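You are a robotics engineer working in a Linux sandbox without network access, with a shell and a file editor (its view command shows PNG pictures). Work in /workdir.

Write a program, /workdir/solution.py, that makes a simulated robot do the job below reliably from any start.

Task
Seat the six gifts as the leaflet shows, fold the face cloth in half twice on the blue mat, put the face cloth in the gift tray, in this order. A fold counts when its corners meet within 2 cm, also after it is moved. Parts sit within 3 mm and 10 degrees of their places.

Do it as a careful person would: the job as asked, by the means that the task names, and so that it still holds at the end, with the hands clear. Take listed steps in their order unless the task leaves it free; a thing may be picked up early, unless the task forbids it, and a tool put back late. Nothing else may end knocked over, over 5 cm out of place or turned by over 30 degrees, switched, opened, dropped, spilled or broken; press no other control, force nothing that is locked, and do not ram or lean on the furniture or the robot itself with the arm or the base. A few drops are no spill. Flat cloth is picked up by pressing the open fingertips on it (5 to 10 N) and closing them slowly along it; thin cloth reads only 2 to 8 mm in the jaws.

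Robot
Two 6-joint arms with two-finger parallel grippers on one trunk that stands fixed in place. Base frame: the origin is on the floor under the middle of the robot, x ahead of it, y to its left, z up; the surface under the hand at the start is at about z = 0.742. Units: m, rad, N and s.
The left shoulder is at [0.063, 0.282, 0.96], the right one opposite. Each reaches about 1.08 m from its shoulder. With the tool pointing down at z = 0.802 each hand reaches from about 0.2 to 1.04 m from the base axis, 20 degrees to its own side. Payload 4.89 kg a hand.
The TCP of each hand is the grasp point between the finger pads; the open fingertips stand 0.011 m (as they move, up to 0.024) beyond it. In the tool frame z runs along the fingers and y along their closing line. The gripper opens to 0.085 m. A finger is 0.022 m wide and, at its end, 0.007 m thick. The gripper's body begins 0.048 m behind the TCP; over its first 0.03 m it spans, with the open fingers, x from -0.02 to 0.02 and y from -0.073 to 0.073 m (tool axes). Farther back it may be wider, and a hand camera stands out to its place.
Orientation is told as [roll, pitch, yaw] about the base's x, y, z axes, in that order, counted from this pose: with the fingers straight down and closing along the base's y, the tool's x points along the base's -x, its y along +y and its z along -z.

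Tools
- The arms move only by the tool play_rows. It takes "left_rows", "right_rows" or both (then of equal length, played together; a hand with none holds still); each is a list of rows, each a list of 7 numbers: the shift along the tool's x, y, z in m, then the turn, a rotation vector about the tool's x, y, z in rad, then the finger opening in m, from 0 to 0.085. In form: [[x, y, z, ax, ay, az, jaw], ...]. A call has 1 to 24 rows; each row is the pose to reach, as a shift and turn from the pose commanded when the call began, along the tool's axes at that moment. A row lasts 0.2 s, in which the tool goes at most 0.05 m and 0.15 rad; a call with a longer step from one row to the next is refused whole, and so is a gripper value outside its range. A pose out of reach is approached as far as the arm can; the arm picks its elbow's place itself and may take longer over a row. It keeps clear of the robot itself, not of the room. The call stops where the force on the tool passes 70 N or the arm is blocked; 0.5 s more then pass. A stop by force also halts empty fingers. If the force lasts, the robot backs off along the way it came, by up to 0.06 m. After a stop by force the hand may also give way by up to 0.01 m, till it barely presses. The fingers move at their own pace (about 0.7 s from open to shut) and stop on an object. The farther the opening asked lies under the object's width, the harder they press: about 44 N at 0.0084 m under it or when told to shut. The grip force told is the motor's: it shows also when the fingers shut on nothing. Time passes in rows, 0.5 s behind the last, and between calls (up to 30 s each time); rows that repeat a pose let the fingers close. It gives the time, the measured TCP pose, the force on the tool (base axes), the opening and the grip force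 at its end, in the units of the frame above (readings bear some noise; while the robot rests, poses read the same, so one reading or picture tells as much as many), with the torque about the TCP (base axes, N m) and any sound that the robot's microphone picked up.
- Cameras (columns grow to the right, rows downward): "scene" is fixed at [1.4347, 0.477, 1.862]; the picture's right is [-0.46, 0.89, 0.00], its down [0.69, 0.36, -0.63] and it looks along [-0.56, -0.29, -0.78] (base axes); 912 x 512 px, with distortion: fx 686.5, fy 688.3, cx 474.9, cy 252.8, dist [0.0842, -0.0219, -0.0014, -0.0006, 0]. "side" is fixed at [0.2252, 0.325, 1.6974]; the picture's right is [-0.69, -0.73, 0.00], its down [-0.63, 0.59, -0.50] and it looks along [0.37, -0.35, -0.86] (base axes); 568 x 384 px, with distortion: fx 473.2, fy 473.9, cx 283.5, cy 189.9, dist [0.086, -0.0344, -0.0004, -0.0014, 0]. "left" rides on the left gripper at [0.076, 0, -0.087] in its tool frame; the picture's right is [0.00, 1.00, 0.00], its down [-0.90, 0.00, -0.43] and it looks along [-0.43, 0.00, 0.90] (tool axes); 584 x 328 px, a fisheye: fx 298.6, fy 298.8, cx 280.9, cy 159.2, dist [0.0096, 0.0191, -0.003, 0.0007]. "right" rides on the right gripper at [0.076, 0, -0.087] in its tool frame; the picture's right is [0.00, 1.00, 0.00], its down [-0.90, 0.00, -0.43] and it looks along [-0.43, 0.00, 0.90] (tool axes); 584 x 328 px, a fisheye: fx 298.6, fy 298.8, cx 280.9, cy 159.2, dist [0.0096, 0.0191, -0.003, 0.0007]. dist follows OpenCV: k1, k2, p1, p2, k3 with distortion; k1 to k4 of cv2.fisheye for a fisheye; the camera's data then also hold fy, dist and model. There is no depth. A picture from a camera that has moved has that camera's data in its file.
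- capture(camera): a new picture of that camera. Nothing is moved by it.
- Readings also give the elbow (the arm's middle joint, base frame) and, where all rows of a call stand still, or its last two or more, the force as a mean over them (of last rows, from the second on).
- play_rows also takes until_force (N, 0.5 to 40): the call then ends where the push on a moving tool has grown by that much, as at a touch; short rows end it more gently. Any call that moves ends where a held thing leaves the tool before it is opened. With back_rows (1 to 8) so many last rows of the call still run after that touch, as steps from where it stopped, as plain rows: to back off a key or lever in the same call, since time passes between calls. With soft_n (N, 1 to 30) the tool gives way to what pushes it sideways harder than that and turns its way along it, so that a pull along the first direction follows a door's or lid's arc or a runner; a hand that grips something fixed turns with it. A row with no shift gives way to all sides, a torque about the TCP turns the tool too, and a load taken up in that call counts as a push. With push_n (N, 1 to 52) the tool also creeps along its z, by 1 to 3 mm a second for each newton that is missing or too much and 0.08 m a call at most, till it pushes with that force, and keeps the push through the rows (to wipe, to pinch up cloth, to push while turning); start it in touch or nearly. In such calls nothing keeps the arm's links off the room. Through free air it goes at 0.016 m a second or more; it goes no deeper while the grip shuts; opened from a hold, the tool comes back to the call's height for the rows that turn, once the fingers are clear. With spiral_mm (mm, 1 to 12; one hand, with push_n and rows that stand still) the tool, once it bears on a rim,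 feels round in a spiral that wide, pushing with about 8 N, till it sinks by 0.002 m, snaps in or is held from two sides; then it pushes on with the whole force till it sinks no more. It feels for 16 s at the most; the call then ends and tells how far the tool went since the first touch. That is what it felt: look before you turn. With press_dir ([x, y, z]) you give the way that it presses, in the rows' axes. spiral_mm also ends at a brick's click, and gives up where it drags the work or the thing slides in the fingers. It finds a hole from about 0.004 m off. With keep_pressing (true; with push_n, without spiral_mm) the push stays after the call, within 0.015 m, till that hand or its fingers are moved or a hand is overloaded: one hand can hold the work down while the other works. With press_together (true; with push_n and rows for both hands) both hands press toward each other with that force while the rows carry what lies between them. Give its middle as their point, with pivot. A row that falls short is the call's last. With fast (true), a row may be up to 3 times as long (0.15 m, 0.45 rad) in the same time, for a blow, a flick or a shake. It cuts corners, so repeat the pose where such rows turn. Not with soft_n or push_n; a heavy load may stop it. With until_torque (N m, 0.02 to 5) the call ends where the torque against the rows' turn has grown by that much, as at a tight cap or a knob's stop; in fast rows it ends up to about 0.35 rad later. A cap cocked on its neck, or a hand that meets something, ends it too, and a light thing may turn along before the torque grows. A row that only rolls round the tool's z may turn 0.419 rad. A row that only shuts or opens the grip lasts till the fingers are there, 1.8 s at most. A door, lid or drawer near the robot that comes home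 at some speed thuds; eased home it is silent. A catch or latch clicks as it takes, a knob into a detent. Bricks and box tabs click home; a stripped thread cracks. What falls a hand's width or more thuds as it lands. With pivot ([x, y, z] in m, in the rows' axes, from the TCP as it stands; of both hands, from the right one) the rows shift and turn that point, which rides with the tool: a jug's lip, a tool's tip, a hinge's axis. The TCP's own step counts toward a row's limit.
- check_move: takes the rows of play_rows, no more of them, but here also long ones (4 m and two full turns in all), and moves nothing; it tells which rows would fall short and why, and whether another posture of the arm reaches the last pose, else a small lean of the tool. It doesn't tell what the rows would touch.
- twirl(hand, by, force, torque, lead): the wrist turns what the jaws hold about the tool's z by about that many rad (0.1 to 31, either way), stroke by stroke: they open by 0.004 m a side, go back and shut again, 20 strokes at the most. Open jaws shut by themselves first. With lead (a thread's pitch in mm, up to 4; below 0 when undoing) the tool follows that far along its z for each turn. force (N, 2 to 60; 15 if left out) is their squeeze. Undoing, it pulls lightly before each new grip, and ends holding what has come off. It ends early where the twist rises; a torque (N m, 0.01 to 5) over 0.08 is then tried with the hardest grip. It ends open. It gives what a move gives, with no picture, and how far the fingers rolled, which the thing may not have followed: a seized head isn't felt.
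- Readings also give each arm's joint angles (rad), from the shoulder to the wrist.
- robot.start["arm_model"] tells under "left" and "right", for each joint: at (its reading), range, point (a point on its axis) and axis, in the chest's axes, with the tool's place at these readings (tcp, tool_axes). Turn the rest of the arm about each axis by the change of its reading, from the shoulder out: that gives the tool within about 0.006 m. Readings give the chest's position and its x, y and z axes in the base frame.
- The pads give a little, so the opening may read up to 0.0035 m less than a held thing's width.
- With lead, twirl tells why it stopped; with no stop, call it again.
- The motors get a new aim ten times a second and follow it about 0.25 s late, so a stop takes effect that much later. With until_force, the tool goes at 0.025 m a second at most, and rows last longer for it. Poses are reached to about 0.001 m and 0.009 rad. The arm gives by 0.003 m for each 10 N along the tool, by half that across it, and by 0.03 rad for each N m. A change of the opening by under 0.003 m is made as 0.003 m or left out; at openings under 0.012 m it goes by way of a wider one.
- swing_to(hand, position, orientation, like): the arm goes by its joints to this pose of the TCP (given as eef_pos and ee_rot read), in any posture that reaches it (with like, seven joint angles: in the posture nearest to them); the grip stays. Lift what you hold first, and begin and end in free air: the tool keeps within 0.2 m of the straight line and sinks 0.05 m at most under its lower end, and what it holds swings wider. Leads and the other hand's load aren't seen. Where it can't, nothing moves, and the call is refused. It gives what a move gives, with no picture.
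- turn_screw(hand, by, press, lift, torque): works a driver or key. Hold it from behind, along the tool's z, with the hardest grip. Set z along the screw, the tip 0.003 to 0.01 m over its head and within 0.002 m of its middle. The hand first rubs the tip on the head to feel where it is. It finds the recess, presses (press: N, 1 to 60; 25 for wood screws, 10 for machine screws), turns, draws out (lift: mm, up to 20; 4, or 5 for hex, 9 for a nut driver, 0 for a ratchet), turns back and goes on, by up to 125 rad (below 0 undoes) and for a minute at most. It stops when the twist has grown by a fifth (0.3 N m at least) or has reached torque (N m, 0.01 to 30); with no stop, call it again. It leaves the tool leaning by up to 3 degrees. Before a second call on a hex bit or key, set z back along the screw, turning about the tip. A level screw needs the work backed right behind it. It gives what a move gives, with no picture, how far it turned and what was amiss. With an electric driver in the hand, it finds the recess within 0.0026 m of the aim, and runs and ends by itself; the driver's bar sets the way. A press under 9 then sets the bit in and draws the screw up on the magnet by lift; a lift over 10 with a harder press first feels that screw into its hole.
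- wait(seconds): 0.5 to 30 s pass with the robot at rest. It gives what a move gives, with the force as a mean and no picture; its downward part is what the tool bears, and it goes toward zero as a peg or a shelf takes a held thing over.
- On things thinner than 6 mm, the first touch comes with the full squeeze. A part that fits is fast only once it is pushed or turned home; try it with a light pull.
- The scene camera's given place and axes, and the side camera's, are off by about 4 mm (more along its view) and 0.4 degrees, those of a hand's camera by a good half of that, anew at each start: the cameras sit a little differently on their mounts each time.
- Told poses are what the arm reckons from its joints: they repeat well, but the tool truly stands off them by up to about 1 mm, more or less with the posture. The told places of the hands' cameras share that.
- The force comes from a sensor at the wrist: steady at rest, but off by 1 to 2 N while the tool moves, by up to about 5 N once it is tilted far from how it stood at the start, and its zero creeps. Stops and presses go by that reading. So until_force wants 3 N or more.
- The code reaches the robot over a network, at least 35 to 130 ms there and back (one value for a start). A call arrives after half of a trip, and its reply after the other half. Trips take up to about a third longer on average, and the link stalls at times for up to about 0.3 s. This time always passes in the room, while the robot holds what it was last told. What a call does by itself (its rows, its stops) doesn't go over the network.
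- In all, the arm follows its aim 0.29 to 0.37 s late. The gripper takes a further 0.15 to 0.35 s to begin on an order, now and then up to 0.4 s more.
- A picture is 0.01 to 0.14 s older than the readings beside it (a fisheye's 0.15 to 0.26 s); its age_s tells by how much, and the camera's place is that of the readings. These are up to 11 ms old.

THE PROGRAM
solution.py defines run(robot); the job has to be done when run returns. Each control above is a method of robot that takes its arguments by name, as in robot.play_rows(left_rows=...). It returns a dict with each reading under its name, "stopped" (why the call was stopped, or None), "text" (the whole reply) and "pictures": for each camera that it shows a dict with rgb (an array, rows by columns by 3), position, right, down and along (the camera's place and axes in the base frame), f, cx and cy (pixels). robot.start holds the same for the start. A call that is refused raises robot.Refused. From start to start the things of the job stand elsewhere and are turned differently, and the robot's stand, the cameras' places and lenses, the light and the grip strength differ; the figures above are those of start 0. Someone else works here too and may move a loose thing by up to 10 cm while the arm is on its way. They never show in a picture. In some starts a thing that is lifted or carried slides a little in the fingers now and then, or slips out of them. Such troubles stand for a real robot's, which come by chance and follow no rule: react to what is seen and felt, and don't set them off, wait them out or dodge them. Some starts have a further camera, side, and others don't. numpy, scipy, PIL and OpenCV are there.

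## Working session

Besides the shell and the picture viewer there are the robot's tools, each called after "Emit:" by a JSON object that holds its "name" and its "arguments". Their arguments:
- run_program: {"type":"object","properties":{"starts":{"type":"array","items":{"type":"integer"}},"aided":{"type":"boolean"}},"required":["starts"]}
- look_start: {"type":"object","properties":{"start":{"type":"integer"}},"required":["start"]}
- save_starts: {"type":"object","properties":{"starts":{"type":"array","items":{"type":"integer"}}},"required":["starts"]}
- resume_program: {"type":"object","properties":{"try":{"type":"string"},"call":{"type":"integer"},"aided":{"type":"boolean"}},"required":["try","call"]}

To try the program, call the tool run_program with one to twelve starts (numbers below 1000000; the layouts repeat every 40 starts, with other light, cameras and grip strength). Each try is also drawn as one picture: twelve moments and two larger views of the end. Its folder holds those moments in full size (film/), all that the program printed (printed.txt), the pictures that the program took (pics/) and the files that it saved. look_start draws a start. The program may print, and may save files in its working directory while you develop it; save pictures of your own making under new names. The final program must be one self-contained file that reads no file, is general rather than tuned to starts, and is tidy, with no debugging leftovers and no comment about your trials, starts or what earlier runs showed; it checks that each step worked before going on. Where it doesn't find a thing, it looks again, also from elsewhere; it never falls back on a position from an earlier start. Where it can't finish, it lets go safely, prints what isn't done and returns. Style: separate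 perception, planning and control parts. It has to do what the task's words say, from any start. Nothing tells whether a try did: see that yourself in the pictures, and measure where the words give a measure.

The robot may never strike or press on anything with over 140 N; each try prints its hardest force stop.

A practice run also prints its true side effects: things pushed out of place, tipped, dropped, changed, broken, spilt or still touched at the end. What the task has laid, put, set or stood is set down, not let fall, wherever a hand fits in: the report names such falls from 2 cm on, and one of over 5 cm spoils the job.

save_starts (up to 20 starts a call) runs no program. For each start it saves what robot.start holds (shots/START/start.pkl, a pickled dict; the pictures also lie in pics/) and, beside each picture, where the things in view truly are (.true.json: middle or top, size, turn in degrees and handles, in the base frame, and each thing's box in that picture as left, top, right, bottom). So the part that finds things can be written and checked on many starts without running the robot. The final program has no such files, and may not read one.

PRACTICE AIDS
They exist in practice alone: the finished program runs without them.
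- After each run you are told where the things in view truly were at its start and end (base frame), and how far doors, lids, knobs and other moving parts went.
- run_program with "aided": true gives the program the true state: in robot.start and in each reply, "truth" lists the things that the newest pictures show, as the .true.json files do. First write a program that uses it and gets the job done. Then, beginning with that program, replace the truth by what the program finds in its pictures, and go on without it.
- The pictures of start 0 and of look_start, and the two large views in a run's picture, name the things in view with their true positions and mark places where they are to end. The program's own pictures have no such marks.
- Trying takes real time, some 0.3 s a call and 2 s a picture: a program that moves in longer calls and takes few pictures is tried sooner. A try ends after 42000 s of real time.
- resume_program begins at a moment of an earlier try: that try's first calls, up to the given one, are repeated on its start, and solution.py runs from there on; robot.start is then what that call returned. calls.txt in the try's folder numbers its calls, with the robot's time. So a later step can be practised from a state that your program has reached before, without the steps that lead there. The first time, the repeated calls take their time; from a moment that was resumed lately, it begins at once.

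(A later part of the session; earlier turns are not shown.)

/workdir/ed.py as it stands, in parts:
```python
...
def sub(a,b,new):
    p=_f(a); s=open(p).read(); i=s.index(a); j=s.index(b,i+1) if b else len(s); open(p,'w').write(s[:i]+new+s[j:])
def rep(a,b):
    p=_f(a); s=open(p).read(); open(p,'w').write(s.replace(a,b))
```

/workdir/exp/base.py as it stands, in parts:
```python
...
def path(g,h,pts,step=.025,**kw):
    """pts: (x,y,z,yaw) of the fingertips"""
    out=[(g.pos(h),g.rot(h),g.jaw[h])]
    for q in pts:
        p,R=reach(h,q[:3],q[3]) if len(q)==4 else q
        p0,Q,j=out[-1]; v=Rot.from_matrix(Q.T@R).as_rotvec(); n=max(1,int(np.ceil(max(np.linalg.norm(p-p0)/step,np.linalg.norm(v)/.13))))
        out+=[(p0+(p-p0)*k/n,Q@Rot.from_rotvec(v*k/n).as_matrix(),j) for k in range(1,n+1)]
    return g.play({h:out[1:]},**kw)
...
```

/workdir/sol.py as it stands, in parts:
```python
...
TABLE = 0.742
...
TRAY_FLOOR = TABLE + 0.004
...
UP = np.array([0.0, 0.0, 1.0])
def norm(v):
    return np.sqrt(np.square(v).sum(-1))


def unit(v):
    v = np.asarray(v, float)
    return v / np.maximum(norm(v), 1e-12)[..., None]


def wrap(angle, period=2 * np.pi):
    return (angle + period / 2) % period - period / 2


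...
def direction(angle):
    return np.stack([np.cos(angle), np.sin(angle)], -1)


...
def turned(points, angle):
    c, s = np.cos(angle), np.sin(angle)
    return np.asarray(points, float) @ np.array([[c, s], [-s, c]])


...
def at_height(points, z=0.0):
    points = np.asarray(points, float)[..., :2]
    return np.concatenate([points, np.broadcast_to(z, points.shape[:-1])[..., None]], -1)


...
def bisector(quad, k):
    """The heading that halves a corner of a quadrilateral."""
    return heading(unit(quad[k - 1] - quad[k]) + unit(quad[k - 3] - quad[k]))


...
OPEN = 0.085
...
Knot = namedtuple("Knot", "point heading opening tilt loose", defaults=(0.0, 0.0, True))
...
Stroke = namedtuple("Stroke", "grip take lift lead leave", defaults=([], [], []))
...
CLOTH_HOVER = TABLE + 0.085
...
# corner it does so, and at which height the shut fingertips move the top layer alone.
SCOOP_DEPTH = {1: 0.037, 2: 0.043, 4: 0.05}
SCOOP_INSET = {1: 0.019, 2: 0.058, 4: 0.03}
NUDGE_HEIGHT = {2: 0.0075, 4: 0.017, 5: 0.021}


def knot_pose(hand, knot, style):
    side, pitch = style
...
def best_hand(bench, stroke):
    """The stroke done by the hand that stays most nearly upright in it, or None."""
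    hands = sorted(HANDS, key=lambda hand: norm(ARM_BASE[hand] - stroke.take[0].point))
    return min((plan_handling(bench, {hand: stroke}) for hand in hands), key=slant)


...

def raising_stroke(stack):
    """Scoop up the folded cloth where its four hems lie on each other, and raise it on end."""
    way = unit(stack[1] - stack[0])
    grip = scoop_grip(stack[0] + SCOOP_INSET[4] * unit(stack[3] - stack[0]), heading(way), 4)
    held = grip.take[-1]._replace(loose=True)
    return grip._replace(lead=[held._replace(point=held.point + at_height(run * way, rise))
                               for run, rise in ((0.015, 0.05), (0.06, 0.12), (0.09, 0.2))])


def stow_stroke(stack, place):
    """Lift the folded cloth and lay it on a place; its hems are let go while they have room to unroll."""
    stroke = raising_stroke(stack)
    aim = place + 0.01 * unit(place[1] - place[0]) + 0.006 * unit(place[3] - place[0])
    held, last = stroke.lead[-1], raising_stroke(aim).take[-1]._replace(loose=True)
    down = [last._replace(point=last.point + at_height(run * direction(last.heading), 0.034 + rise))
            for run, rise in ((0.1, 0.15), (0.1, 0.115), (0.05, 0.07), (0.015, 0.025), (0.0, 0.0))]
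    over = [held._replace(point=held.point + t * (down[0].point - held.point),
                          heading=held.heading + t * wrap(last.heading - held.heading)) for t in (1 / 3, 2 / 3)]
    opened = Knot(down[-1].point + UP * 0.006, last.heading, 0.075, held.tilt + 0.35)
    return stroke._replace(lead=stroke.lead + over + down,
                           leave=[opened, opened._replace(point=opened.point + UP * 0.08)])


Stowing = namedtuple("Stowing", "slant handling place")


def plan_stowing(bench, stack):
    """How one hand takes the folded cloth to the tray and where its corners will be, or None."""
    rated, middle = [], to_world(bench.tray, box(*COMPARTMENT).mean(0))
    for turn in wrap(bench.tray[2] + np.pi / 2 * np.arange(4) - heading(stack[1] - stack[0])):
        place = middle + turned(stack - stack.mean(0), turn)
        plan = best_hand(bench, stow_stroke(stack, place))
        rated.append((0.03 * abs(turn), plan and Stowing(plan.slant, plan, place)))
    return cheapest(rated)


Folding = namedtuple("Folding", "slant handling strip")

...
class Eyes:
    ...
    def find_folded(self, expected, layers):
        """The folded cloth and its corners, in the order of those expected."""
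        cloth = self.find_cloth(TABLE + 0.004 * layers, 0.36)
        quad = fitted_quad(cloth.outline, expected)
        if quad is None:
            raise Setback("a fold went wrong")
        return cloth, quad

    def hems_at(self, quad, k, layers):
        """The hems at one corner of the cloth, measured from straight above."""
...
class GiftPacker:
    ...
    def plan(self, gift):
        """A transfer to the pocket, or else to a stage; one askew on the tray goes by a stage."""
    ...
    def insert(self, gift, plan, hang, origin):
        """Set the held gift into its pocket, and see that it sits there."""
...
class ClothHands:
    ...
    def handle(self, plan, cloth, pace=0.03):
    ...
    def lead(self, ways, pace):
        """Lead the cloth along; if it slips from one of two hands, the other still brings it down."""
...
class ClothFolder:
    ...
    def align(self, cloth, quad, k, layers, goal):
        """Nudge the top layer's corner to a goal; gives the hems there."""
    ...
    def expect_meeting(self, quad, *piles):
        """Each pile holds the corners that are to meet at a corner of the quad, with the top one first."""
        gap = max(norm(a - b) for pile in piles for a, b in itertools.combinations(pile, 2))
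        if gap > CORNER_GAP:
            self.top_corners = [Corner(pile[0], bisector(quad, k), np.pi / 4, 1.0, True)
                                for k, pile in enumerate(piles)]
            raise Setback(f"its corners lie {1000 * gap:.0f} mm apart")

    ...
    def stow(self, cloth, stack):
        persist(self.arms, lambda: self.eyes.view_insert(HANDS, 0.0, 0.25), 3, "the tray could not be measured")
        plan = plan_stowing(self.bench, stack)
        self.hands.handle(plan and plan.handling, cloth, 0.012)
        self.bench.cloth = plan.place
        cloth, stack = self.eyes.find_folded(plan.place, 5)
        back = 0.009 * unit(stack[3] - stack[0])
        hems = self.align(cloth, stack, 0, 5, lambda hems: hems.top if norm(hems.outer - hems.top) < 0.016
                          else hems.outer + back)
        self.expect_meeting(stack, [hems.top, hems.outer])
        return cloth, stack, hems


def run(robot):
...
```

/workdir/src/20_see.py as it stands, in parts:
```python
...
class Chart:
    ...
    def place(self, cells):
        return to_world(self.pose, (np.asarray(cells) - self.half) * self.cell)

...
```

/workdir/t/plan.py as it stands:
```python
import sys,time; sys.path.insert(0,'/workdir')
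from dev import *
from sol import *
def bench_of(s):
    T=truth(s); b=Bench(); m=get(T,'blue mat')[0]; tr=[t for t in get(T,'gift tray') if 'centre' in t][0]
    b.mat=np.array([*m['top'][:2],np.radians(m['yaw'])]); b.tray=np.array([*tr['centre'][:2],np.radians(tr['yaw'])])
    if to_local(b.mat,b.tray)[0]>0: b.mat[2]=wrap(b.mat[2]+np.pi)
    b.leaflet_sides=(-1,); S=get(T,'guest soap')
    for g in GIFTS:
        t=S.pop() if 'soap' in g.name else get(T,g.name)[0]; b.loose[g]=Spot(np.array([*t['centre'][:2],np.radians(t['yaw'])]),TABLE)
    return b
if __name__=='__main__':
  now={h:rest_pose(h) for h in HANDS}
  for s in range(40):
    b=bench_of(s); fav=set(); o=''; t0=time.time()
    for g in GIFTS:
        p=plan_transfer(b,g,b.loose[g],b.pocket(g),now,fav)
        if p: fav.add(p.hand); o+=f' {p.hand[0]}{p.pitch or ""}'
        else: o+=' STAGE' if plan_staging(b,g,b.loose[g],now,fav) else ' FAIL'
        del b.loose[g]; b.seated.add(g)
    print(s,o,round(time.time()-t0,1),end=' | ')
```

```bash
cd /workdir && cat src/20_see.py
```

```text
# ======================================================================================
# Perception
# ======================================================================================

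# Chroma is (log red/green, log blue/green). Pictures are balanced so that the mat has this one.
MAT_CHROMA = np.array([-0.23, 0.19])

# Each colour: hue and its tolerance in degrees, least and most saturation, least and most
# log brightness over the mat's.
COLOURS = {
    "mat": (140, 25, 0.16, 0.45, -0.9, 0.4),
    "purple": (62, 22, 0.22, 0.9, -1.0, 1.0),
    "cream": (290, 45, 0.07, 0.35, -0.1, 2.0),
    "pink": (12, 24, 0.17, 0.75, -1.0, 2.0),
    "white": (0, 180, -1.0, 0.18, -0.1, 2.0),
    "silver": (0, 180, -1.0, 0.18, -0.3, 2.0),
    "green": (218, 28, 0.2, 3.0, -0.8, 2.0),
    "red": (4, 22, 0.5, 3.0, -1.0, 2.0),
    "yellow": (285, 25, 0.3, 3.0, -1.0, 2.0),
    "azure": (155, 18, 0.46, 3.0, -0.5, 2.0),
}

# Mixes of red, green and blue that are higher on a colour than on what may lie around it.
CONTRASTS = {
    "purple": (0, -1, 1), "silver": (0, 1, -1), "white": (0.25, 0, 0.25), "green": (-0.5, 1, -0.5),
    "red": (0.5, -0.5, 0), "yellow": (0.25, 0.25, -0.5), "azure": (-0.7, 0.2, 0.5),
    "cream": (0.6, 0, -0.25),
}


class View:
    """A picture with its camera's model and its balanced colours."""

    def __init__(self, picture, balance=None, mount=None, opening=None):
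        self.picture = picture
        self.origin = np.array(picture["position"], float)
        self.axes = np.array([picture[k] for k in ("right", "down", "along")], float)
        self.mount = np.zeros(6) if mount is None else mount
        self.rgb = np.asarray(picture["rgb"], np.float32)
        logs = np.log(cv2.GaussianBlur(self.rgb, (0, 0), 0.7) + 4)
        tone = np.dstack([logs[..., 0] - logs[..., 1], logs[..., 2] - logs[..., 1], logs.mean(-1)])
        self.balance = self._balance(tone, balance)
        self.tone = (tone - self.balance).astype(np.float32)
        self.clear = np.ones(tone.shape[:2], np.float32)
        if opening is not None:
            self._hide_fingers(opening)
        self._masks = {}

    @staticmethod
    def _balance(tone, earlier):
        pixels = tone[::3, ::3].reshape(-1, 3)
        centre = MAT_CHROMA
        for radius in (0.16, 0.1, 0.08):
            near = pixels[norm(pixels[:, :2] - centre[:2]) < radius]
            if len(near) < 0.03 * len(pixels):
                return np.array([0.0, 0.0, 4.65]) if earlier is None else earlier
            centre = np.median(near, 0)
        return centre - [*MAT_CHROMA, 0.0]

    def _hide_fingers(self, opening):
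        tool = self.axes.T @ CAMERA_AXES
        half, tip = opening / 2, finger_reach(opening)
        pad = [(x, y, z) for x in (-0.0125, 0.013) for y, z in (
            (half - 0.001, tip + 0.002), (half + 0.01, tip + 0.002), (half + 0.016, -0.02),
            (half - 0.001, -0.02))]
        link = [(x, y, z) for x in (-0.014, 0.016) for y, z in (
            (half, tip - 0.04), (half + 0.022, tip - 0.04), (0.072, -0.06), (0.012, -0.06))]
        for part, side in itertools.product((pad, link), (1, -1)):
            corners = self.origin + (np.array(part) * [1, side, 1] - CAMERA_PLACE) @ tool.T
            hull = cv2.convexHull(self.project(corners).astype(np.int32))
            cv2.fillConvexPoly(self.clear, hull, 0.0)

    def project(self, points, mount=None):
        """The pixels at which points of the base frame appear."""
        mount = self.mount if mount is None else mount
        seen = (np.asarray(points, float) - self.origin) @ self.axes.T - mount[:3]
        x, y, z = np.moveaxis(seen + np.cross(seen, mount[3:]), -1, 0)
        lens = self.picture
        k = list(lens.get("dist", ())) + [0.0] * 5
        if lens.get("model") == "fisheye":
            off_axis = np.maximum(np.hypot(x, y), 1e-9)
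            angle = np.minimum(np.arctan2(off_axis, z), 1.6)
            t = angle ** 2
            scale = angle * (1 + t * (k[0] + t * (k[1] + t * (k[2] + t * k[3])))) / off_axis
            u, v = x * scale, y * scale
        else:
            a, b = np.clip(np.stack([x, y]) / np.maximum(z, 1e-3), -3, 3)
            t = np.minimum(a * a + b * b, 2.0)
            scale = 1 + t * (k[0] + t * (k[1] + t * k[4]))
            u = a * scale + 2 * k[2] * a * b + k[3] * (t + 2 * a * a)
            v = b * scale + 2 * k[3] * a * b + k[2] * (t + 2 * b * b)
        return np.stack([lens["f"] * u + lens["cx"], lens.get("fy", lens["f"]) * v + lens["cy"]], -1)

    def mask(self, colour):
        """Where the picture has this colour; "seen" is all that the fingers leave clear."""
        if colour == "seen":
            return self.clear
        if colour not in self._masks:
            hue, spread, pale, vivid, dark, bright = COLOURS[colour]
            u, v, level = np.moveaxis(self.tone, -1, 0)
            strength = np.hypot(u, v)
            match = ((np.abs(wrap(np.arctan2(v, u) - np.radians(hue))) <= np.radians(spread))
                     & (strength > pale) & (strength < vivid) & (level > dark) & (level < bright))
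            if colour == "pink":  # in bright light its red is cut off, and only its blue tinge tells
                match |= (self.rgb[..., 0] > 243) & (self.rgb[..., 1] < 247) & (u > 0.02) & (v > 0.04)
            self._masks[colour] = self.clear * match
        return self._masks[colour]

    def shade(self):
        return np.log(self.rgb @ np.float32([0.25, 0.6, 0.15]) + 4)

    def contrast(self, colour):
        red, blue, level = self.balance
        gains = np.exp((red + blue) / 3 - level - np.array([red, 0.0, blue]))
        return self.rgb @ np.float32(gains * CONTRASTS[colour])


def sample(image, pixels):
    pixels = pixels.astype(np.float32)
    return cv2.remap(image, pixels[..., 0], pixels[..., 1], cv2.INTER_LINEAR)


class Chart:
    """A grid on a level plane, onto which pictures are drawn as if seen from straight above."""

    def __init__(self, pose, size, cell):
        self.pose, self.cell = np.asarray(pose, float), cell
        self.half = np.round(np.asarray(size) / 2 / cell).astype(int)
        columns, rows = (np.arange(2 * h + 1) for h in self.half)
        self.points = self.place(np.stack(np.meshgrid(columns, rows), -1))

    def place(self, cells):
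        return to_world(self.pose, (np.asarray(cells) - self.half) * self.cell)

    def cells(self, points):
        return to_local(self.pose, points) / self.cell + self.half

    def draw(self, view, colours, z):
        pixels = view.project(at_height(self.points, z))
        return {colour: sample(view.mask(colour), pixels) for colour in colours}

    def cover(self, layer, polygon, angle):
        """For each cell: the layer's sum under the polygon put there, as an area."""
        corners = turned(polygon, angle - self.pose[2]) / self.cell
        reach = np.ceil(np.abs(corners).max(0)).astype(int)
        fine = np.zeros(4 * (2 * reach[::-1] + 1), np.float32)
        cv2.fillConvexPoly(fine, np.round((corners + reach) * 4 + 1.5).astype(np.int32), 1.0)
        kernel = cv2.resize(fine, None, fx=0.25, fy=0.25, interpolation=cv2.INTER_AREA)
        kernel *= area(polygon) / kernel.sum()
        return cv2.filter2D(layer, -1, kernel, borderType=cv2.BORDER_CONSTANT)

    def best(self, score, angles):
        """The pose with the highest score, where score(angle) rates every cell."""
        found = []
        for angle in angles:
            _, top, _, cell = cv2.minMaxLoc(score(angle))
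            found.append((top, np.array([*self.place(cell), angle])))
        return max(found, key=lambda f: f[0])

    def search(self, score, period, step):
        if not period:
            return self.best(score, [0.0])
        _, pose = self.best(score, np.arange(0, period, step))
        return self.best(score, pose[2] + np.linspace(-0.8, 0.8, 9) * step)


def area(polygon):
    return cv2.contourArea(np.asarray(polygon, np.float32))


def find_mat(views):
    chart = Chart((0.75, 0.0, 0.0), (1.5, 2.0), 0.005)
    layers = [chart.draw(view, ("mat", "seen"), TABLE) for view in views]
    blue, seen = (np.max([layer[k] for layer in layers], 0) for k in ("mat", "seen"))
    votes = 1.6 * blue - 0.6 * seen
    score, pose = chart.search(lambda a: chart.cover(votes, centred_box(MAT), a), np.pi, 0.05)
    return pose if score > 0.3 * MAT.prod() else None


def find_tray(view, mat, earlier=None):
    """A score from 0 to 1 and the tray's rough pose, turned about as it was earlier."""
    chart = Chart(mat, MAT + 0.2, 0.003)
    layer = chart.draw(view, ("purple", "cream", "mat"), INSERT_TOP)
    insert, compartment = box(*INSERT), box(*COMPARTMENT)

    def score(angle):
        if earlier is not None and np.cos(angle - earlier[2]) < 0:
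            return np.zeros_like(layer["mat"])
        purple = chart.cover(layer["purple"] - layer["mat"], insert, angle) / area(insert)
        cream = chart.cover(layer["cream"] - layer["mat"], compartment, angle) / area(compartment)
        return purple * (0.75 + 0.25 * cream)

    return chart.search(score, 2 * np.pi, 0.1)


def leaflet_side(views, mat):
    """At which long side of the mat the leaflet stands: 1 for the mat's +y, or -1."""
    rim, outward = along_outline(box(-0.5, 0.5, 0, 1), 0.1)
    spots = np.stack([rim - 0.04 * outward, rim + 0.04 * outward])
    flat, z = spots * [LEAFLET_WIDTH, LEAFLET_DEPTH], TABLE + spots[..., 1] * LEAFLET_HEIGHT
    guesses = list(itertools.product((1, -1), np.arange(-0.2, 0.21, 0.015),
                                     np.arange(-0.01, 0.051, 0.01), np.arange(-0.09, 0.091, 0.03)))
    points = np.array([
        at_height(to_world(mat, side * to_world(np.array([x, MAT[1] / 2 + gap, twist]), flat)), z)
        for side, x, gap, twist in guesses])
    scores = np.zeros(len(guesses))
    for view in views:
        pixels = view.project(points).reshape(len(guesses), -1, 2)
        paper = view.mask("white") * np.clip(view.tone[..., 2], 0, 0.6)
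        bright, seen = (sample(image, pixels).reshape(len(guesses), 2, -1)
                        for image in (paper, view.clear))
        scores += (np.clip(bright[:, 0] - bright[:, 1], -0.2, 0.2) * seen.min(1)).mean(1)
    return guesses[scores.argmax()][0]


def top_outline(gift, margin=0.0):
    if not gift.period:
        return disc(gift.width + 2 * margin)
    return centred_box(np.array([gift.width, gift.length]) + 2 * margin)


def band_outline(gift, band):
    _, width, start, end = band
    return box(-width / 2, width / 2, start, end) if gift.period else disc(width)


def find_gift(view, gift, chart, foot, allowed):
    """Match the colours of the gift's top; gives a score from 0 to 1 and the pose."""
    own = {band[0] for band in gift.bands}
    layer = chart.draw(view, own | {"seen"}, foot + gift.height)
    alike = np.max([layer[colour] for colour in own] + [0.6 * (1 - layer["seen"])], 0)
    inner, outer = top_outline(gift, 0.003), top_outline(gift, 0.011)

    def score(angle):
        shares = [chart.cover(layer[band[0]], band_outline(gift, band), angle)
                  / area(band_outline(gift, band)) for band in gift.bands]
        around = chart.cover(alike, outer, angle) - chart.cover(alike, inner, angle)
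        inside = np.prod(np.clip(shares, 0, 1), 0) ** (1 / len(shares))
        return np.float32(allowed * inside * (1 - around / (area(outer) - area(inner))))

    return chart.search(score, gift.period, 0.2)


Edge = namedtuple("Edge", "points normals z colour")


def trace_edge(view, edge, pose, span):
    """Look for a modelled edge along its normals.

    Gives the pixels found, the normals in the picture, which points are in view and which of
    those show an edge.
    """
    steps = np.linspace(-span, span, 2 * int(span / 0.00025) + 1)
    lines = edge.points[:, None] + edge.normals[:, None] * steps[:, None]
    pixels = view.project(at_height(to_world(pose, lines), edge.z))
    fall = -ndimage.gaussian_filter1d(sample(view.contrast(edge.colour), pixels), 2.5, order=1)
    peak = np.clip(fall.argmax(1), 1, len(steps) - 2)
    rows = np.arange(len(peak))
    before, top, after = (fall[rows, peak + k] for k in (-1, 0, 1))
    across = (pixels[rows, peak + 1] - pixels[rows, peak - 1]) / 2
    fraction = np.clip((after - before) / np.maximum(2 * (2 * top - before - after), 1e-9), -1, 1)
    in_view = sample(view.clear, pixels).min(1) > 0.99
    found = pixels[rows, peak] + fraction[:, None] * across
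    return found, unit(across), in_view, in_view & (top > 0.012)


def fit_edges(shots, pose, spans, fit_mount=False):
    """Refine a pose, and if asked the camera's mount, so that modelled edges meet those seen.

    shots are pairs of a view and an edge. Gives the pose, the mount, and for each shot how many
    points agree with the fit and how many are in view.
    """
    guess = np.concatenate([pose, shots[0][0].mount])
    doubt = np.array([0.02, 0.02, 0.3] + [0.0015] * 3 + [0.002] * 3)[:9 if fit_mount else 3]
    change = np.zeros(len(doubt))

    def state(change):
        return guess + np.pad(change * doubt, (0, 9 - len(doubt)))

    def misses(change):
        q = state(change)
        return [((view.project(at_height(to_world(q, edge.points), edge.z), q[3:]) - found)
                 * across).sum(1)[shown]
                for (view, edge), (found, across, _, shown) in zip(shots, traces)]

    def costs(change):
        miss, scale = np.concatenate(misses(change)), span / 0.0025
        return np.concatenate([np.sign(miss) * scale * np.log1p((miss / scale) ** 2) ** 0.5, change])

    for span in spans:
        for view, _ in shots:
            view.mount = state(change)[3:]
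        traces = [trace_edge(view, edge, state(change), span) for view, edge in shots]
        change = least_squares(costs, change, max_nfev=30).x
    counts = [((np.abs(miss) < 1.3).sum(), trace[2].sum())
              for miss, trace in zip(misses(change), traces)]
    return state(change)[:3], state(change)[3:], np.array(counts)


def tray_shots(view, tray):
    """The insert's outline (its inner side's foot, if that shows) and the tray's far rims."""
    camera, shots = to_local(tray, view.origin), []
    for outline, colour, top in ((box(*INSERT), "purple", INSERT_TOP),
                                 (centred_box(TRAY), "cream", TRAY_RIM)):
        points, normals = along_outline(outline, 0.004, 0.004)
        facing = ((camera - points) * normals).sum(1) > 0
        for outward in ((0, -1), (1, 0), (0, 1), (-1, 0)):
            side = (normals @ outward > 0.5) & ~(facing & (colour == "cream"))
            z = TRAY_FLOOR if outward == (0, 1) and facing[side].any() else top
            shots.append((view, Edge(points[side], normals[side], z, colour)))
    return [(view, edge) for view, edge in shots if len(edge.points)]


def measure_tray(view, tray):
    """The tray's exact pose from a close view, or None if it is not about where it was."""
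    shots = tray_shots(view, tray)
    pose, _, counts = fit_edges(shots, tray, (0.008, 0.004, 0.002))
    ends = np.array([abs(edge.normals[0, 0]) > 0.5 for _, edge in shots])
    chart = Chart(pose, (0.4, 0.5), 0.003)
    purple = chart.draw(view, ["purple"], INSERT_TOP)["purple"]
    x, y = np.moveaxis(to_local(pose, chart.points), -1, 0)
    stray = (np.abs(x) > INSERT[1] + 0.006) | (y < INSERT[2] - 0.006) | (y > INSERT[3] + 0.025)
    agrees = all(agreeing >= max(10, 0.35 * in_view)
                 for agreeing, in_view in (counts[ends].sum(0), counts[~ends].sum(0)))
    return pose if agrees and purple[stray].sum() < 0.1 * purple.sum() else None


def gift_edges(gift, pose, foot, camera):
    """The edges of a gift's top, less those whose side shows behind them."""
    edges, top = [], foot + gift.height
    for band in gift.bands:
        points, normals = along_outline(band_outline(gift, band), 0.0015, 0.002 * bool(gift.period))
        slant = ((to_local(pose, camera) - points) * normals).sum(1) / (camera[2] - top)
        inner = box_distance(np.zeros(3), (gift.width, gift.length), points + 0.002 * normals) < 0
        keep = (slant < 0.05) | (inner & bool(gift.period))
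        edges.append(Edge(points[keep], normals[keep], top, band[0]))
    return edges


def measure_gift(view, gift, spot):
    """The gift's exact spot from a close view, or None if its top does not show there."""
    edges = gift_edges(gift, spot.pose, spot.foot, view.origin)
    pose, _, counts = fit_edges([(view, edge) for edge in edges], spot.pose, (0.005, 0.003, 0.002))
    agreeing, in_view = counts.sum(0)
    return Spot(pose, spot.foot) if agreeing > max(10, 0.45 * in_view) else None


def sits_in(views, gift, pocket):
    """Whether a gift is down in its pocket; views from two sides also tell its height."""
    chart = Chart(pocket.pose, (0.13, 0.13), 0.001)
    rows, offsets = [(0, 0, 0.05)], [0.0]
    rim = at_height(to_world(pocket.pose, along_outline(top_outline(gift), 0.005)[0]), pocket.foot + gift.height)
    shown = [sample(view.clear, view.project(rim)[None]).mean() for view in views]
    for view in itertools.compress(views, np.array(shown) > min(0.9, max(shown, default=1) - 0.01)):
        score, pose = find_gift(view, gift, chart, pocket.foot,
                                norm(chart.points - pocket.pose[:2]) < 0.015)
        spot = measure_gift(view, gift, Spot(pose, pocket.foot)) if score > 0.3 else None
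        if spot is None:
            continue
        if gift.period and abs(wrap(spot.pose[2] - pocket.pose[2], gift.period)) > np.radians(8):
            return False
        ray = at_height(spot.pose, pocket.foot + gift.height) - view.origin
        rows += [(1, 0, -ray[0] / ray[2]), (0, 1, -ray[1] / ray[2])]
        offsets += list(spot.pose[:2] - pocket.pose[:2])
    miss = np.linalg.lstsq(np.array(rows), np.array(offsets), rcond=None)[0]
    return len(rows) > 1 and norm(miss[:2]) < 0.0027 and miss[2] < 0.004


def spot_gift(view, gift, chart, tray):
    """The likeliest spot of a gift on the table, in the compartment or on the insert."""
    x, y = np.moveaxis(to_local(tray, chart.points), -1, 0)
    raised = (np.abs(x) < TRAY[0] / 2) & (y > -TRAY[1] / 2) & (y < INSERT[3])
    found = [(*find_gift(view, gift, chart, foot, allowed), foot)
             for foot, allowed in ((TABLE, ~raised), (INSERT_TOP - 0.004, raised)) if allowed.any()]
    score, pose, foot = max(found, key=lambda f: f[0])
    if box_distance(tray, TRAY, pose) < 0:
        foot = max(foot, TRAY_FLOOR)
    return score, Spot(pose, foot)
```

```bash
cd /workdir && cat src/25_see_cloth.py; cat build.py ed.py pv.py lg.sh; ls t exp; ls runs | tail -12; ls runs/046_start202
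```

```text
# A corner: where it is, the heading of its bisector, half its angle, how likely it is one of the
# cloth's own, and whether it is a right angle that may lie on other layers.
Corner = namedtuple("Corner", "point inward half likeness upper")
# The cloth's outline, the outline's convex corners, and all corners that may be the cloth's own.
Cloth = namedtuple("Cloth", "outline tips corners")
# At a folded corner: where the outermost hems meet, and where those of the top layer meet.
Hems = namedtuple("Hems", "outer top")


def cloth_outline(view, mat, z=TABLE + 0.004):
    """The cloth's outline, counterclockwise in steps of 1 mm, and whether all of it is in view."""
    chart = Chart(mat, MAT + 0.36, 0.0015)
    layer = chart.draw(view, ("pink", "seen"), z)
    pink = cv2.GaussianBlur(layer["pink"], (0, 0), 1.0) > 0.5
    labels, count = ndimage.label(pink)
    near = box_distance(mat, MAT, chart.points) < 0
    sizes = np.bincount(labels[near & pink], minlength=count + 1) * chart.cell ** 2
    if sizes.max() < 0.001:
        return None, False
    blob = np.uint8(labels == sizes.argmax())
    whole = layer["seen"][cv2.dilate(blob, np.ones((7, 7), np.uint8)) > 0].min() > 0.5
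    contour = max(cv2.findContours(blob, cv2.RETR_EXTERNAL, cv2.CHAIN_APPROX_NONE)[0], key=len)
    ring = ndimage.gaussian_filter1d(chart.place(contour[::-1, 0]), 1.2, axis=0, mode="wrap")
    ring = np.vstack([ring, ring[:1]])
    way = np.concatenate([[0], np.cumsum(norm(np.diff(ring, axis=0)))])
    return np.stack([np.interp(np.arange(0, way[-1], 0.001), way, c) for c in ring.T], 1), whole


def outline_tips(outline):
    """The outline's convex corners, each where the straight bits on its two sides meet."""
    back, ahead = (unit(np.roll(outline, k, 0) - outline) for k in (18, -18))
    angles = np.arctan2((leftward(ahead) * back).sum(1), (ahead * back).sum(1)) % (2 * np.pi)
    found = []
    for k in np.nonzero((angles == ndimage.minimum_filter1d(angles, 31, mode="wrap")) & (angles < 2.3))[0]:
        a, b = (outline[(k + side * np.arange(6, 34)) % len(outline)] for side in (-1, 1))
        ways = [unit(bit[14:].mean(0) - bit[:14].mean(0)) for bit in (a, b)]
        run = np.linalg.lstsq(np.stack([ways[0], -ways[1]], 1), b.mean(0) - a.mean(0), rcond=None)[0][0]
        point = a.mean(0) + run * ways[0]
        angle = np.arccos(np.clip(unit(a[24] - outline[k]) @ unit(b[24] - outline[k]), -1, 1))
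        found.append(Corner(point if norm(outline - point).min() < 0.006 else outline[k],
                            heading(a[24] + b[24] - 2 * outline[k]), angle / 2,
                            np.interp(angle, (1, 2), (0.9, 0.35)), False))
    return found


def top_corners(view, outline, z):
    """Right angles between two straight hems, each of which is brighter than what lies under it."""
    low, high = outline.min(0), outline.max(0)
    chart = Chart((*(low + high) / 2, 0.0), high - low + 0.03, 0.0015)
    pixels = view.project(at_height(chart.points, z))
    shade = cv2.GaussianBlur(sample(view.shade(), pixels), (0, 0), 0.7)
    pink, cells = sample(view.mask("pink"), pixels), chart.cells(chart.points)
    rough = np.maximum(np.tanh(ndimage.gaussian_gradient_magnitude(shade, 1.1) / 0.024) ** 2, 1 - pink)
    ray, inside = box(0.006, 0.055, -0.0008, 0.0008), box(0.008, 0.035, 0.008, 0.035)
    angles, leaving, arriving, smooth = np.radians(np.arange(0, 360, 5)), [], [], []
    for angle in angles:
        inward = leftward(direction(angle))
        under, hem, deep = (sample(shade, cells + k * inward) for k in (-2, 2, 7))
        step = np.maximum(np.tanh((hem - under) / 0.05), 1 - sample(pink, cells - 2 * inward))
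        ramp = (deep - hem) / np.clip(np.abs(hem - under) / 2, 0.03, 0.1)
        edge = np.float32(step * sample(pink, cells + 3 * inward) / (1 + ramp ** 2))
        leaving.append(chart.cover(edge, ray, angle) / area(ray))
        arriving.append(chart.cover(edge, ray, angle + np.pi) / area(ray))
        smooth.append(1 - 0.7 * chart.cover(np.float32(rough), inside, angle) / area(inside))
    second = np.max([np.roll(arriving, 18 + k, 0) * (1 - 0.02 * k * k) for k in range(-3, 4)], 0)
    scores = np.sqrt(np.abs(np.array(leaving) * second)) * smooth
    best = scores.max(0)
    peaks = (best == ndimage.maximum_filter(best, 21)) & (best > 0.68)
    return [Corner(point, angle + np.pi / 4, np.pi / 4, np.interp(score, (0.66, 0.95), (0, 0.9)), True)
            for point, angle, score in zip(chart.points[peaks], angles[scores.argmax(0)[peaks]], best[peaks])]


def describe_cloth(view, outline, z):
    """The cloth's corners can be told only once it lies at least a third open."""
    ends, share = outline_tips(outline), area(outline) / CLOTH ** 2
    if share < 0.33:
        return Cloth(outline, ends, [])
    corners = top_corners(view, outline, z + 0.004)
    for tip in ends:
        same = [k for k, corner in enumerate(corners) if norm(corner.point - tip.point) < 0.012]
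        for k in same:
            corners[k] = corners[k]._replace(likeness=max(corners[k].likeness, tip.likeness), upper=share < 0.7)
        corners += [] if same else [tip]
    return Cloth(outline, ends, corners)


def open_square(cloth):
    """The four corners, counterclockwise, if the cloth lies open with none turned in; else None."""
    quads = [np.array([tip.point for tip in four]) for four in itertools.combinations(cloth.tips, 4)]
    quad = max(quads, key=area, default=None)
    if quad is None or area(cloth.outline) < 0.9 * CLOTH ** 2:
        return None
    sides, diagonals = norm(quad - np.roll(quad, 1, 0)), norm(quad[:2] - quad[2:])
    return quad if np.abs(sides - CLOTH).max() < 0.025 and np.ptp(diagonals) < 0.05 else None


def unevenness(outline, quad):
    """How far an open cloth is from a smooth square: by its sides, its diagonals or dents in its hems."""
    ends = np.roll(quad, -1, 0)
    dents = ((outline[:, None] - quad) * leftward(unit(ends - quad))).sum(-1).min(1)
    dents -= ndimage.median_filter(dents, 81, mode="wrap")
    return max(CLOTH + 0.004 - norm(ends - quad).min(), np.ptp(norm(quad[:2] - quad[2:])) / 2, 2.5 * dents.max())


def fitted_quad(outline, expected):
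    """The four corners of a folded cloth in the order of those expected, or None if its shape differs."""
    rough = cv2.boxPoints(cv2.minAreaRect(np.float32(outline)))
    rough = rough[norm((expected - expected.mean(0))[:, None] - (rough - rough.mean(0))).argmin(1)]
    lines = []
    for a, b in zip(rough, np.roll(rough, -1, 0)):
        along, across = to_local(np.array([*(a + b) / 2, heading(b - a)]), outline).T
        near = outline[(np.abs(along) < 0.4 * norm(b - a)) & (np.abs(across) < 0.03)]
        if len(near) < 40:
            return None
        line = cv2.fitLine(np.float32(near), cv2.DIST_L1, 0, 1e-4, 1e-3).ravel()
        lines.append([*leftward(line[:2]), -leftward(line[:2]) @ line[2:]])
    crossings = np.cross(np.roll(lines, 1, 0), lines)
    quad = crossings[:, :2] / crossings[:, 2:]
    lengths = [norm(corners[:, None] - corners) for corners in (quad, expected)]
    return quad if np.abs(lengths[0] - lengths[1]).max() < 0.035 else None


def hem_lines(view, image, corner, along, across, runs, depths, least):
    """From outside in, a point and the way of each edge across which an image changes by so much a mm."""
    slopes, steps = np.linspace(-0.35, 0.35, 15), np.arange(*depths, 0.0004)
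    ways = along + slopes[:, None] * across
    middles = corner[:2] + np.mean(runs) * along + steps[:, None] * across
    points = middles + (np.linspace(-0.5, 0.5, 30)[:, None, None] * np.ptp(runs) * ways)[:, :, None]
    values = sample(image, view.project(at_height(points, corner[2])).reshape(-1, len(steps), 2))
    rise = ndimage.gaussian_filter1d(values.reshape(points.shape[:-1]), 1.3, order=1) / 0.4
    rise = np.abs(np.median(rise, 0))
    peaks, _ = find_peaks(rise.max(0), prominence=min(least, 0.6 * rise.max()))
    return [(middles[peak], unit(ways[rise[:, peak].argmax()])) for peak in peaks]


def measure_corner(view, corner, inward):
    """The hems at a corner of the folded cloth, from a view straight above it; or None."""
    sides = direction(inward + np.array([-1, 1]) * np.pi / 4)

    def meeting(image, which, near, *window):
        lines = [hem_lines(view, image, at_height(near, corner[2]), *ways, *window) for ways in (sides, sides[::-1])]
        if not all(lines):
            return near, None
        (a, a_way), (b, b_way) = (found[which] for found in lines)
        return a + a_way * (leftward(b_way) @ (b - a)) / (leftward(b_way) @ a_way), np.array([a, b])

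    pink, shade = cv2.GaussianBlur(view.mask("pink"), (0, 0), 1.0), view.shade()
    rough, hems = meeting(pink, 0, corner, (0.03, 0.06), (-0.025, 0.025), np.inf)
    if hems is None or sample(view.clear, view.project(at_height(hems, corner[2]))[None]).min() < 1:
        return None
    outer, _ = meeting(pink, 0, rough, (0.005, 0.027), (-0.01, 0.01), np.inf)
    edges = shade + 0.3 * pink
    top, _ = meeting(edges, -1, outer, (0.03, 0.055), (-0.01, 0.04), 0.055)
    top, _ = meeting(edges, -1, top, (0.004, 0.024), (-0.01, 0.01), 0.055)
    return Hems(outer, top)


def lies_as_before(view, outline, point):
    """Whether, around a point, a close view shows cloth just where the outline has it."""
    chart = Chart((*point[:2], 0.0), (0.2, 0.2), 0.002)
    layer = chart.draw(view, ("pink", "seen"), TABLE + 0.004)
    inside = cv2.fillPoly(np.zeros(layer["pink"].shape, np.uint8), [np.int32(chart.cells(outline) + 0.5)], 1)
    depth = np.maximum(ndimage.distance_transform_edt(inside), ndimage.distance_transform_edt(1 - inside))
    wrong = (depth * chart.cell > 0.016) & (layer["seen"] > 0.5) & ((layer["pink"] > 0.5) != inside)
    return wrong.sum() * chart.cell ** 2 < 0.0015


import glob,sys
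s=''.join(open(f).read() for f in sorted(glob.glob('/workdir/src/*.py')))
open('/workdir/sol.py','w').write(s)
if len(sys.argv)>1:
    open('/workdir/solution.py','w').write(s+''.join('\n'+open(f).read() for f in sys.argv[1:] if f!='final'))
import glob
def _f(a):
    F=[f for f in sorted(glob.glob('/workdir/src/*.py')) if a in open(f).read()]; assert len(F)==1 and open(F[0]).read().count(a)==1,(a,F); return F[0]
def sub(a,b,new):
    p=_f(a); s=open(p).read(); i=s.index(a); j=s.index(b,i+1) if b else len(s); open(p,'w').write(s[:i]+new+s[j:])
def rep(a,b):
    p=_f(a); s=open(p).read(); open(p,'w').write(s.replace(a,b))
import sys,glob,cv2,os
from montage import montage
d=sorted(glob.glob('runs/*'))[-1] if sys.argv[1]=='-' else glob.glob('runs/'+sys.argv[1]+'*')[0]
f=[x for x in sorted(glob.glob(d+'/pics/*.png')) if '/000_' not in x]
if len(sys.argv)>2: f=eval('f['+sys.argv[2]+']')
from dev import loadpic,project
def rd(x):
    im=cv2.imread(x)
    if 'scene' in x and 'C' in os.environ:
        u,v=project(loadpic(x),eval(os.environ['C'],{'i':f.index(x)})).astype(int); im=im[max(v-80,0):v+80,max(u-142,0):u+142]
    return im
ims=[rd(x) for x in f]
W=int(os.environ.get('W',584))
ims=[cv2.resize(i,(W,int(W*328/584)),interpolation=cv2.INTER_AREA) for i in ims]
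montage(ims,1760//W,'v/m0.png',[os.path.basename(x)[:-4] for x in f]); print(d,len(f))
for d in runs/$1*; do echo "== ${d#runs/}"; grep -v "touch\|  seated\|mount\|  err \|spiral\|STOP\|) err " $d/log.txt | sed 's/ t[0-9]*\]/]/' | cut -c1-${3:-230} | uniq -f1 -c | sed 's/^ *1 //' | head -${2:-30}; done
exp:
_c.py
_r.py
_res.py
base.py
c1.py
c2.py
d1.py
dbg.py
e1.py
e10.py
e11.py
e12.py
e2.py
e3.py
e4.py
e5.py
e6.py
e7.py
e8.py
e9.py
k0.py
k1.py
k2.py
r1.py
r2.py
r3.py
r4.py
r5.py

t:
ba.py
caps.py
chk.py
col.py
cv2v.py
ds.py
ev.py
feat.py
fplan.py
gap.py
hem.py
hem2.py
hem3.py
hs.py
inhand.py
lay.py
mc.py
mc2.py
moved.py
one.py
pairs.py
plan.py
r65.py
sqerr.py
states.py
survey.py
tray.py
trk.py
unf.py
wedge.py
wp.py
040_start172
041_start172
042_start172
043_start172
044_start172
045_start172
046_start200
046_start202
046_start205
046_start213
046_start227
046_start231
calls.txt
caps.pkl
ev.pkl
film
film.png
log.txt
pics
printed.txt
solution.py
```

```bash
cd /workdir && cp -r src src_old4 && cat > /tmp/e.py <<'EOF'
import sys; sys.path.insert(0,'/workdir')
from ed import *
sub('def raising_stroke(stack):','Stowing = namedtuple','''def raising_stroke(stack):
    """Squeeze the folded cloth across the corner at which its four corners meet, and raise it on end."""
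    way, across = direction(bisector(stack, 0)), bisector(stack, 0) + np.pi / 2
    point = at_height(stack[0] + SQUEEZE_DEPTH * way, TABLE - 0.0015)
    closing = [Knot(point, across, opening, loose=False) for opening in np.linspace(OPEN, 0.02, 16)]
    take = [closing[0]._replace(point=at_height(point, CLOTH_HOVER)), *closing,
            Knot(point + UP * 0.001, across, loose=False)]
    return Stroke("scoop", take, lead=[Knot(point + at_height(run * way, rise), across)
                                       for run, rise in ((0.012, 0.05), (0.05, 0.12), (0.09, 0.2))])


def stow_stroke(stack, place):
    """Lift the folded cloth and draw it down onto a place in the tray."""
    stroke, way = raising_stroke(stack), direction(bisector(place, 0))
    held, last = stroke.lead[-1], raising_stroke(place).take[-1]
    down = [Knot(at_height(last.point[:2] + run * way, TRAY_FLOOR + rise), last.heading)
            for run, rise in ((0.1, 0.196), (0.1, 0.146), (0.05, 0.086), (0.015, 0.036), (0.0, 0.006))]
    over = [Knot(held.point + t * (down[0].point - held.point), held.heading + t * wrap(last.heading - held.heading))
            for t in (1 / 3, 2 / 3)]
    opened = down[-1]._replace(opening=0.066)
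    return stroke._replace(lead=stroke.lead + over + down,
                           leave=[opened, opened._replace(point=opened.point + UP * 0.08)])


def smoothing_stroke(stack):
    """The fingers part on the ridge that the squeeze has left along the diagonal."""
    knots, inward = [], bisector(stack, 0)
    for run, width in ((0.085, 0.07), (0.05, 0.04)):
        on = Knot(at_height(stack[0] + run * direction(inward), TABLE + NUDGE_HEIGHT[5]), inward + np.pi / 2, loose=False)
        over = on._replace(point=on.point + UP * 0.028)
        knots += [over, *(on._replace(opening=opening) for opening in np.linspace(0, width, 10)),
                  over._replace(opening=width)]
    return Stroke("touch", [knots[0]._replace(point=at_height(knots[0].point, CLOTH_HOVER)), knots[0]],
                  [], knots[1:], knots[-1:] * 2)


''')
rep('''        place = middle + turned(stack - stack.mean(0), turn)
''','''        place = turned(stack - stack.mean(0), turn)
        place += middle - 0.011 * unit(place[0])
''')
rep('''SCOOP_DEPTH = {1: 0.037, 2: 0.043, 4: 0.05}
SCOOP_INSET = {1: 0.019, 2: 0.058, 4: 0.03}
''','''SCOOP_DEPTH = {1: 0.037, 2: 0.043}
SCOOP_INSET = {1: 0.019, 2: 0.058}
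''')
rep('''NUDGE_HEIGHT = {2: 0.0075, 4: 0.017, 5: 0.021}
''','''NUDGE_HEIGHT = {2: 0.0075, 4: 0.017, 5: 0.021}
# The folded cloth is carried by a grip this far inside its open corner.
SQUEEZE_DEPTH = 0.027
''')
sub('        cloth, stack = self.eyes.find_folded(plan.place, 5)','        return cloth, stack, hems','''        cloth, stack = self.eyes.find_folded(plan.place, 5)
        self.eyes.hems_at(stack, 0, 5)
        self.hands.handle(best_hand(self.bench, smoothing_stroke(stack)), cloth, 0.004)
        back = 0.009 * unit(stack[3] - stack[0])
        hems = self.align(cloth, stack, 0, 5, lambda hems: hems.top if norm(hems.outer - hems.top) < 0.016
                          else hems.outer + back)
        self.expect_meeting(stack, [hems.top, hems.outer])
''')
EOF
python /tmp/e.py; python build.py; cat t/wp.py; grep -n "F2\|END\|DONE" runs/046_start2*/log.txt | cut -c1-200 | head -60
```

```text
import sys,time; sys.path.insert(0,'/workdir/t')
from plan import *
from multiprocessing import Pool
def one(s):
    b=bench_of(s); t0=time.time(); im=np.full((200,220,3),255,np.uint8); U=lambda P:np.int32(np.stack([110-np.array(P)[...,1]*140,195-np.array(P)[...,0]*140],-1))
    for P,c in ((to_world(b.mat,centred_box(MAT)),(200,120,0)),(to_world(b.tray,centred_box(TRAY)),(0,0,0)),(to_world(b.tray,box(*INSERT)),(200,0,200))): cv2.polylines(im,[U(P)],1,c)
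    cv2.polylines(im,[U(to_world(b.mat,[(-.2,-.25),(.2,-.25)]))],0,(0,0,0),2)
    for h in HANDS: cv2.circle(im,tuple(U(ARM_BASE[h])),int(.905*140),(180,180,180))
    try:
        sq=plan_workplace(b)[0]; p=plan_folding(b,sq); cv2.polylines(im,[U(sq)],1,(0,0,255)); cv2.polylines(im,[U(sq[[0,3]])],1,(0,0,255),3); cv2.circle(im,tuple(U(p.strip[1])),4,(0,150,0),-1); l='%.2f %.2f'%(p.slant,slant(plan_stowing(b,stack_of(p.strip))))
    except Unfinished: l='NONE'
    cv2.putText(im,'%d %s %.0fs'%(s,l,time.time()-t0),(2,195),0,.5,(0,0,0)); return im
if __name__=='__main__': montage(Pool(2).map(one,range(40)),8,'/workdir/v/m0.png',['']*40)
runs/046_start200/log.txt:67:[261 t618]    F2 u [ 0  4 12 -2] v [ 0 -1 -1 -3] z [ 3  9 14 25] top err [-1  2] outer err [ 1 -1] SPREAD 14.3
runs/046_start200/log.txt:71:[278 t664]    END u [ 0 -4  7 -8] v [ 0  0 -4 -4] z [ 7 12 17 28] top err [-1 -1] outer err [ 0 -1] SPREAD 15.0
runs/046_start200/log.txt:74:[290 t691]    END u [ 0 -5  7 -8] v [ 0  0 -4 -4] z [ 7 13 17 27] top err [0 2] outer err [1 1] SPREAD 15.0
runs/046_start200/log.txt:77:[302 t718]    END u [ 0 -4  8 -8] v [ 0  0 -4 -4] z [ 7 13 17 27] top err [0 2] outer err [1 0] SPREAD 16.1
runs/046_start200/log.txt:80:[314 t745]    END u [ 0 -4  8 -8] v [ 0  0 -4 -3] z [ 7 13 17 28] top err [1 2] outer err [0 1] SPREAD 16.3
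runs/046_start200/log.txt:81:[314 t745] DONE 0.26 0.774 in tray [[39, 57], [-80, 55], [-91, -70], [44, -69]] min 30
runs/046_start200/log.txt:114:[450 t1074]    F2 u [ 0  8 12 -2] v [ 0 -3 -3 -3] z [ 3  9 14 23] top err [0 0] outer err [0 1] SPREAD 14.1
runs/046_start200/log.txt:117:[461 t1095]    F2 u [ 0  9 13  0] v [ 0 -3 -3  0] z [ 3  9 14 23] top err [0 1] outer err [ 2 -1] SPREAD 13.0
runs/046_start200/log.txt:121:[478 t1141]    END u [ 0 15 21  6] v [  0 -19 -22 -13] z [ 7 13 18 24] top err [1 0] outer err [2 1] SPREAD 30.5
runs/046_start200/log.txt:124:[488 t1156]    END u [ 0 16 23  8] v [  0 -18 -20 -10] z [ 7 13 18 24] top err [0 1] outer err [3 3] SPREAD 30.4
runs/046_start200/log.txt:127:[498 t1171]    END u [ 0 25 30 13] v [  0  -9 -10  -2] z [ 7 12 18 27] top err [1 0] outer err [  1 -10] SPREAD 32.1
runs/046_start200/log.txt:130:[508 t1185]    END u [ 0 18 18  9] v [  0 -15 -14  -6] z [ 7 13 20 25] top err [0 1] outer err [  1 -10] SPREAD 23.3
runs/046_start200/log.txt:131:[508 t1185] DONE 0.26 0.786 in tray [[-26, 81], [-35, -43], [91, -48], [86, 84]] min 47
runs/046_start205/log.txt:95:[365 t927]    F2 u [ 0  9 11 -9] v [ 0 -2 -3  2] z [ 3 10 23 28] top err [0 0] outer err [ 1 -5] SPREAD 20.1
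runs/046_start205/log.txt:98:[375 t943]    F2 u [ 0 16 20  4] v [ 0 -6 -8 -1] z [ 3  8 20 26] top err [-1  1] outer err [ 0 -8] SPREAD 21.5
runs/046_start205/log.txt:149:[527 t1347]    F2 u [ 0 10  9 -5] v [ 0  4  2 -5] z [ 3  9 15 25] top err [-1  0] outer err [0 0] SPREAD 17.1
runs/046_start205/log.txt:152:[537 t1363]    F2 u [ 0 14 14  1] v [ 0 10  9  7] z [ 3  8 14 23] top err [-2  3] outer err [0 0] SPREAD 17.0
runs/046_start205/log.txt:155:[547 t1380]    F2 u [ 0 17 17  5] v [0 5 2 0] z [ 3  6 14 23] top err [-1  0] outer err [ 1 -1] SPREAD 17.5
runs/046_start205/log.txt:159:[563 t1425]    END u [ 0 20 16  6] v [ 0  4 15 18] z [ 7  7 14 25] top err [0 2] outer err [0 1] SPREAD 22.0
runs/046_start205/log.txt:160:[563 t1425] DONE 0.26 0.785 in tray [[68, 52], [-67, 53], [-63, -61], [54, -67]] min 57
runs/046_start213/log.txt:71:[328 t671]    F2 u [ 0  9  0 -2] v [ 0 -4  5 -4] z [ 3  4 17 22] top err [1 1] outer err [3 2] SPREAD 13.0
runs/046_start213/log.txt:75:[346 t726]    END u [0 9 5 5] v [  0 -10   0  -9] z [ 7  7 15 24] top err [2 0] outer err [2 1] SPREAD 13.4
runs/046_start213/log.txt:76:[346 t726] DONE 0.22 0.795 in tray [[43, 64], [-52, 60], [-41, -66], [67, -50]] min 24
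runs/046_start213/log.txt:112:[483 t1071]    F2 u [ 0  9  6 -2] v [ 0  0  0 -3] z [ 3  8 17 26] top err [0 0] outer err [0 0] SPREAD 12.0
runs/046_start213/log.txt:116:[501 t1125]    END u [ 0 25 27 17] v [  0 -27 -26 -25] z [ 7  7 18 26] top err [0 0] outer err [3 4] SPREAD 38.1
runs/046_start213/log.txt:119:[512 t1147]    END u [ 0 24 28 19] v [0 1 1 0] z [ 7  7 23 29] top err [0 2] outer err [0 1] SPREAD 27.9
runs/046_start213/log.txt:120:[512 t1147] DONE 0.28 0.782 in tray [[65, 81], [-72, 84], [-72, -37], [49, -41]] min 44
runs/046_start227/log.txt:64:[264 t636]    F2 u [ 0  9  6 -1] v [ 0  0 -1 -2] z [ 4 13 19 30] top err [10  2] outer err [1 1] SPREAD 10.0
runs/046_start227/log.txt:68:[284 t693]    END u [ 0 14 10  2] v [0 1 1 3] z [ 7 14 20 31] top err [0 0] outer err [-1 -1] SPREAD 14.1
runs/046_start227/log.txt:69:[284 t693] DONE 0.27 0.783 in tray [[62, 63], [-64, 58], [-54, -65], [63, -61]] min 26
runs/046_start227/log.txt:105:[411 t1035]    F2 u [  0   7   4 -14] v [ 0  1  2 -6] z [ 6 14 19 31] top err [-1 -1] outer err [1 0] SPREAD 22.1
runs/046_start227/log.txt:108:[421 t1052]    F2 u [ 0 16 16  5] v [0 1 2 3] z [ 4 11 17 27] top err [1 1] outer err [0 0] SPREAD 16.1
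runs/046_start227/log.txt:112:[441 t1109]    END u [ 0  6  8 -3] v [0 2 1 2] z [ 7 14 20 30] top err [0 0] outer err [0 0] SPREAD 11.0
runs/046_start227/log.txt:113:[441 t1109] DONE 0.27 0.778 in tray [[62, 59], [-65, 63], [-59, -62], [53, -67]] min 44
runs/046_start231/log.txt:51:[222 t527]    F2 u [ 0  6  9 -4] v [0 5 2 0] z [ 3 10 15 21] top err [0 0] outer err [-1  0] SPREAD 13.6
runs/046_start231/log.txt:55:[240 t579]    END u [ 0 20 28 18] v [ 0 -3 -3 -7] z [ 9 12 15 33] top err [-1  4] outer err [ 1 -3] SPREAD 28.3
runs/046_start231/log.txt:56:[240 t579] DONE 0.24 0.795 in tray [[56, 78], [-63, 67], [-61, -55], [47, -46]] min 20
runs/046_start231/log.txt:84:[344 t846]    F2 u [ 0  7  6 -6] v [ 0 -4 -3 -5] z [ 4  9 17 25] top err [ 0 -1] outer err [0 0] SPREAD 13.3
runs/046_start231/log.txt:87:[354 t860]    F2 u [ 0  8  8 -1] v [ 0 -4 -3  0] z [ 4  7 16 27] top err [0 1] outer err [1 1] SPREAD 10.0
runs/046_start231/log.txt:91:[371 t904]    END u [ 0 12 15  5] v [  0  -5 -10  -6] z [ 7 10 20 26] top err [-1  0] outer err [-1  2] SPREAD 18.4
runs/046_start231/log.txt:92:[371 t904] DONE 0.24 0.787 in tray [[58, 69], [-61, 64], [-47, -58], [60, -58]] min 33
runs/046_start231/log.txt:119:[481 t1200]    F2 u [ 0 11 10 -6] v [0 1 6 5] z [ 3 10 15 24] top err [-1  2] outer err [-1  0] SPREAD 17.5
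runs/046_start231/log.txt:122:[492 t1220]    F2 u [ 0 14 14  1] v [ 0 -1  3 -1] z [ 3  9 14 25] top err [-1  1] outer err [ 1 -1] SPREAD 14.0
runs/046_start231/log.txt:126:[511 t1273]    END u [ 0 10 10 -3] v [ 0  1  7 11] z [ 7 12 20 27] top err [-1  1] outer err [ 1 -3] SPREAD 16.3
runs/046_start231/log.txt:127:[511 t1273] DONE 0.26 0.786 in tray [[64, 56], [-59, 70], [-63, -65], [56, -60]] min 48
```

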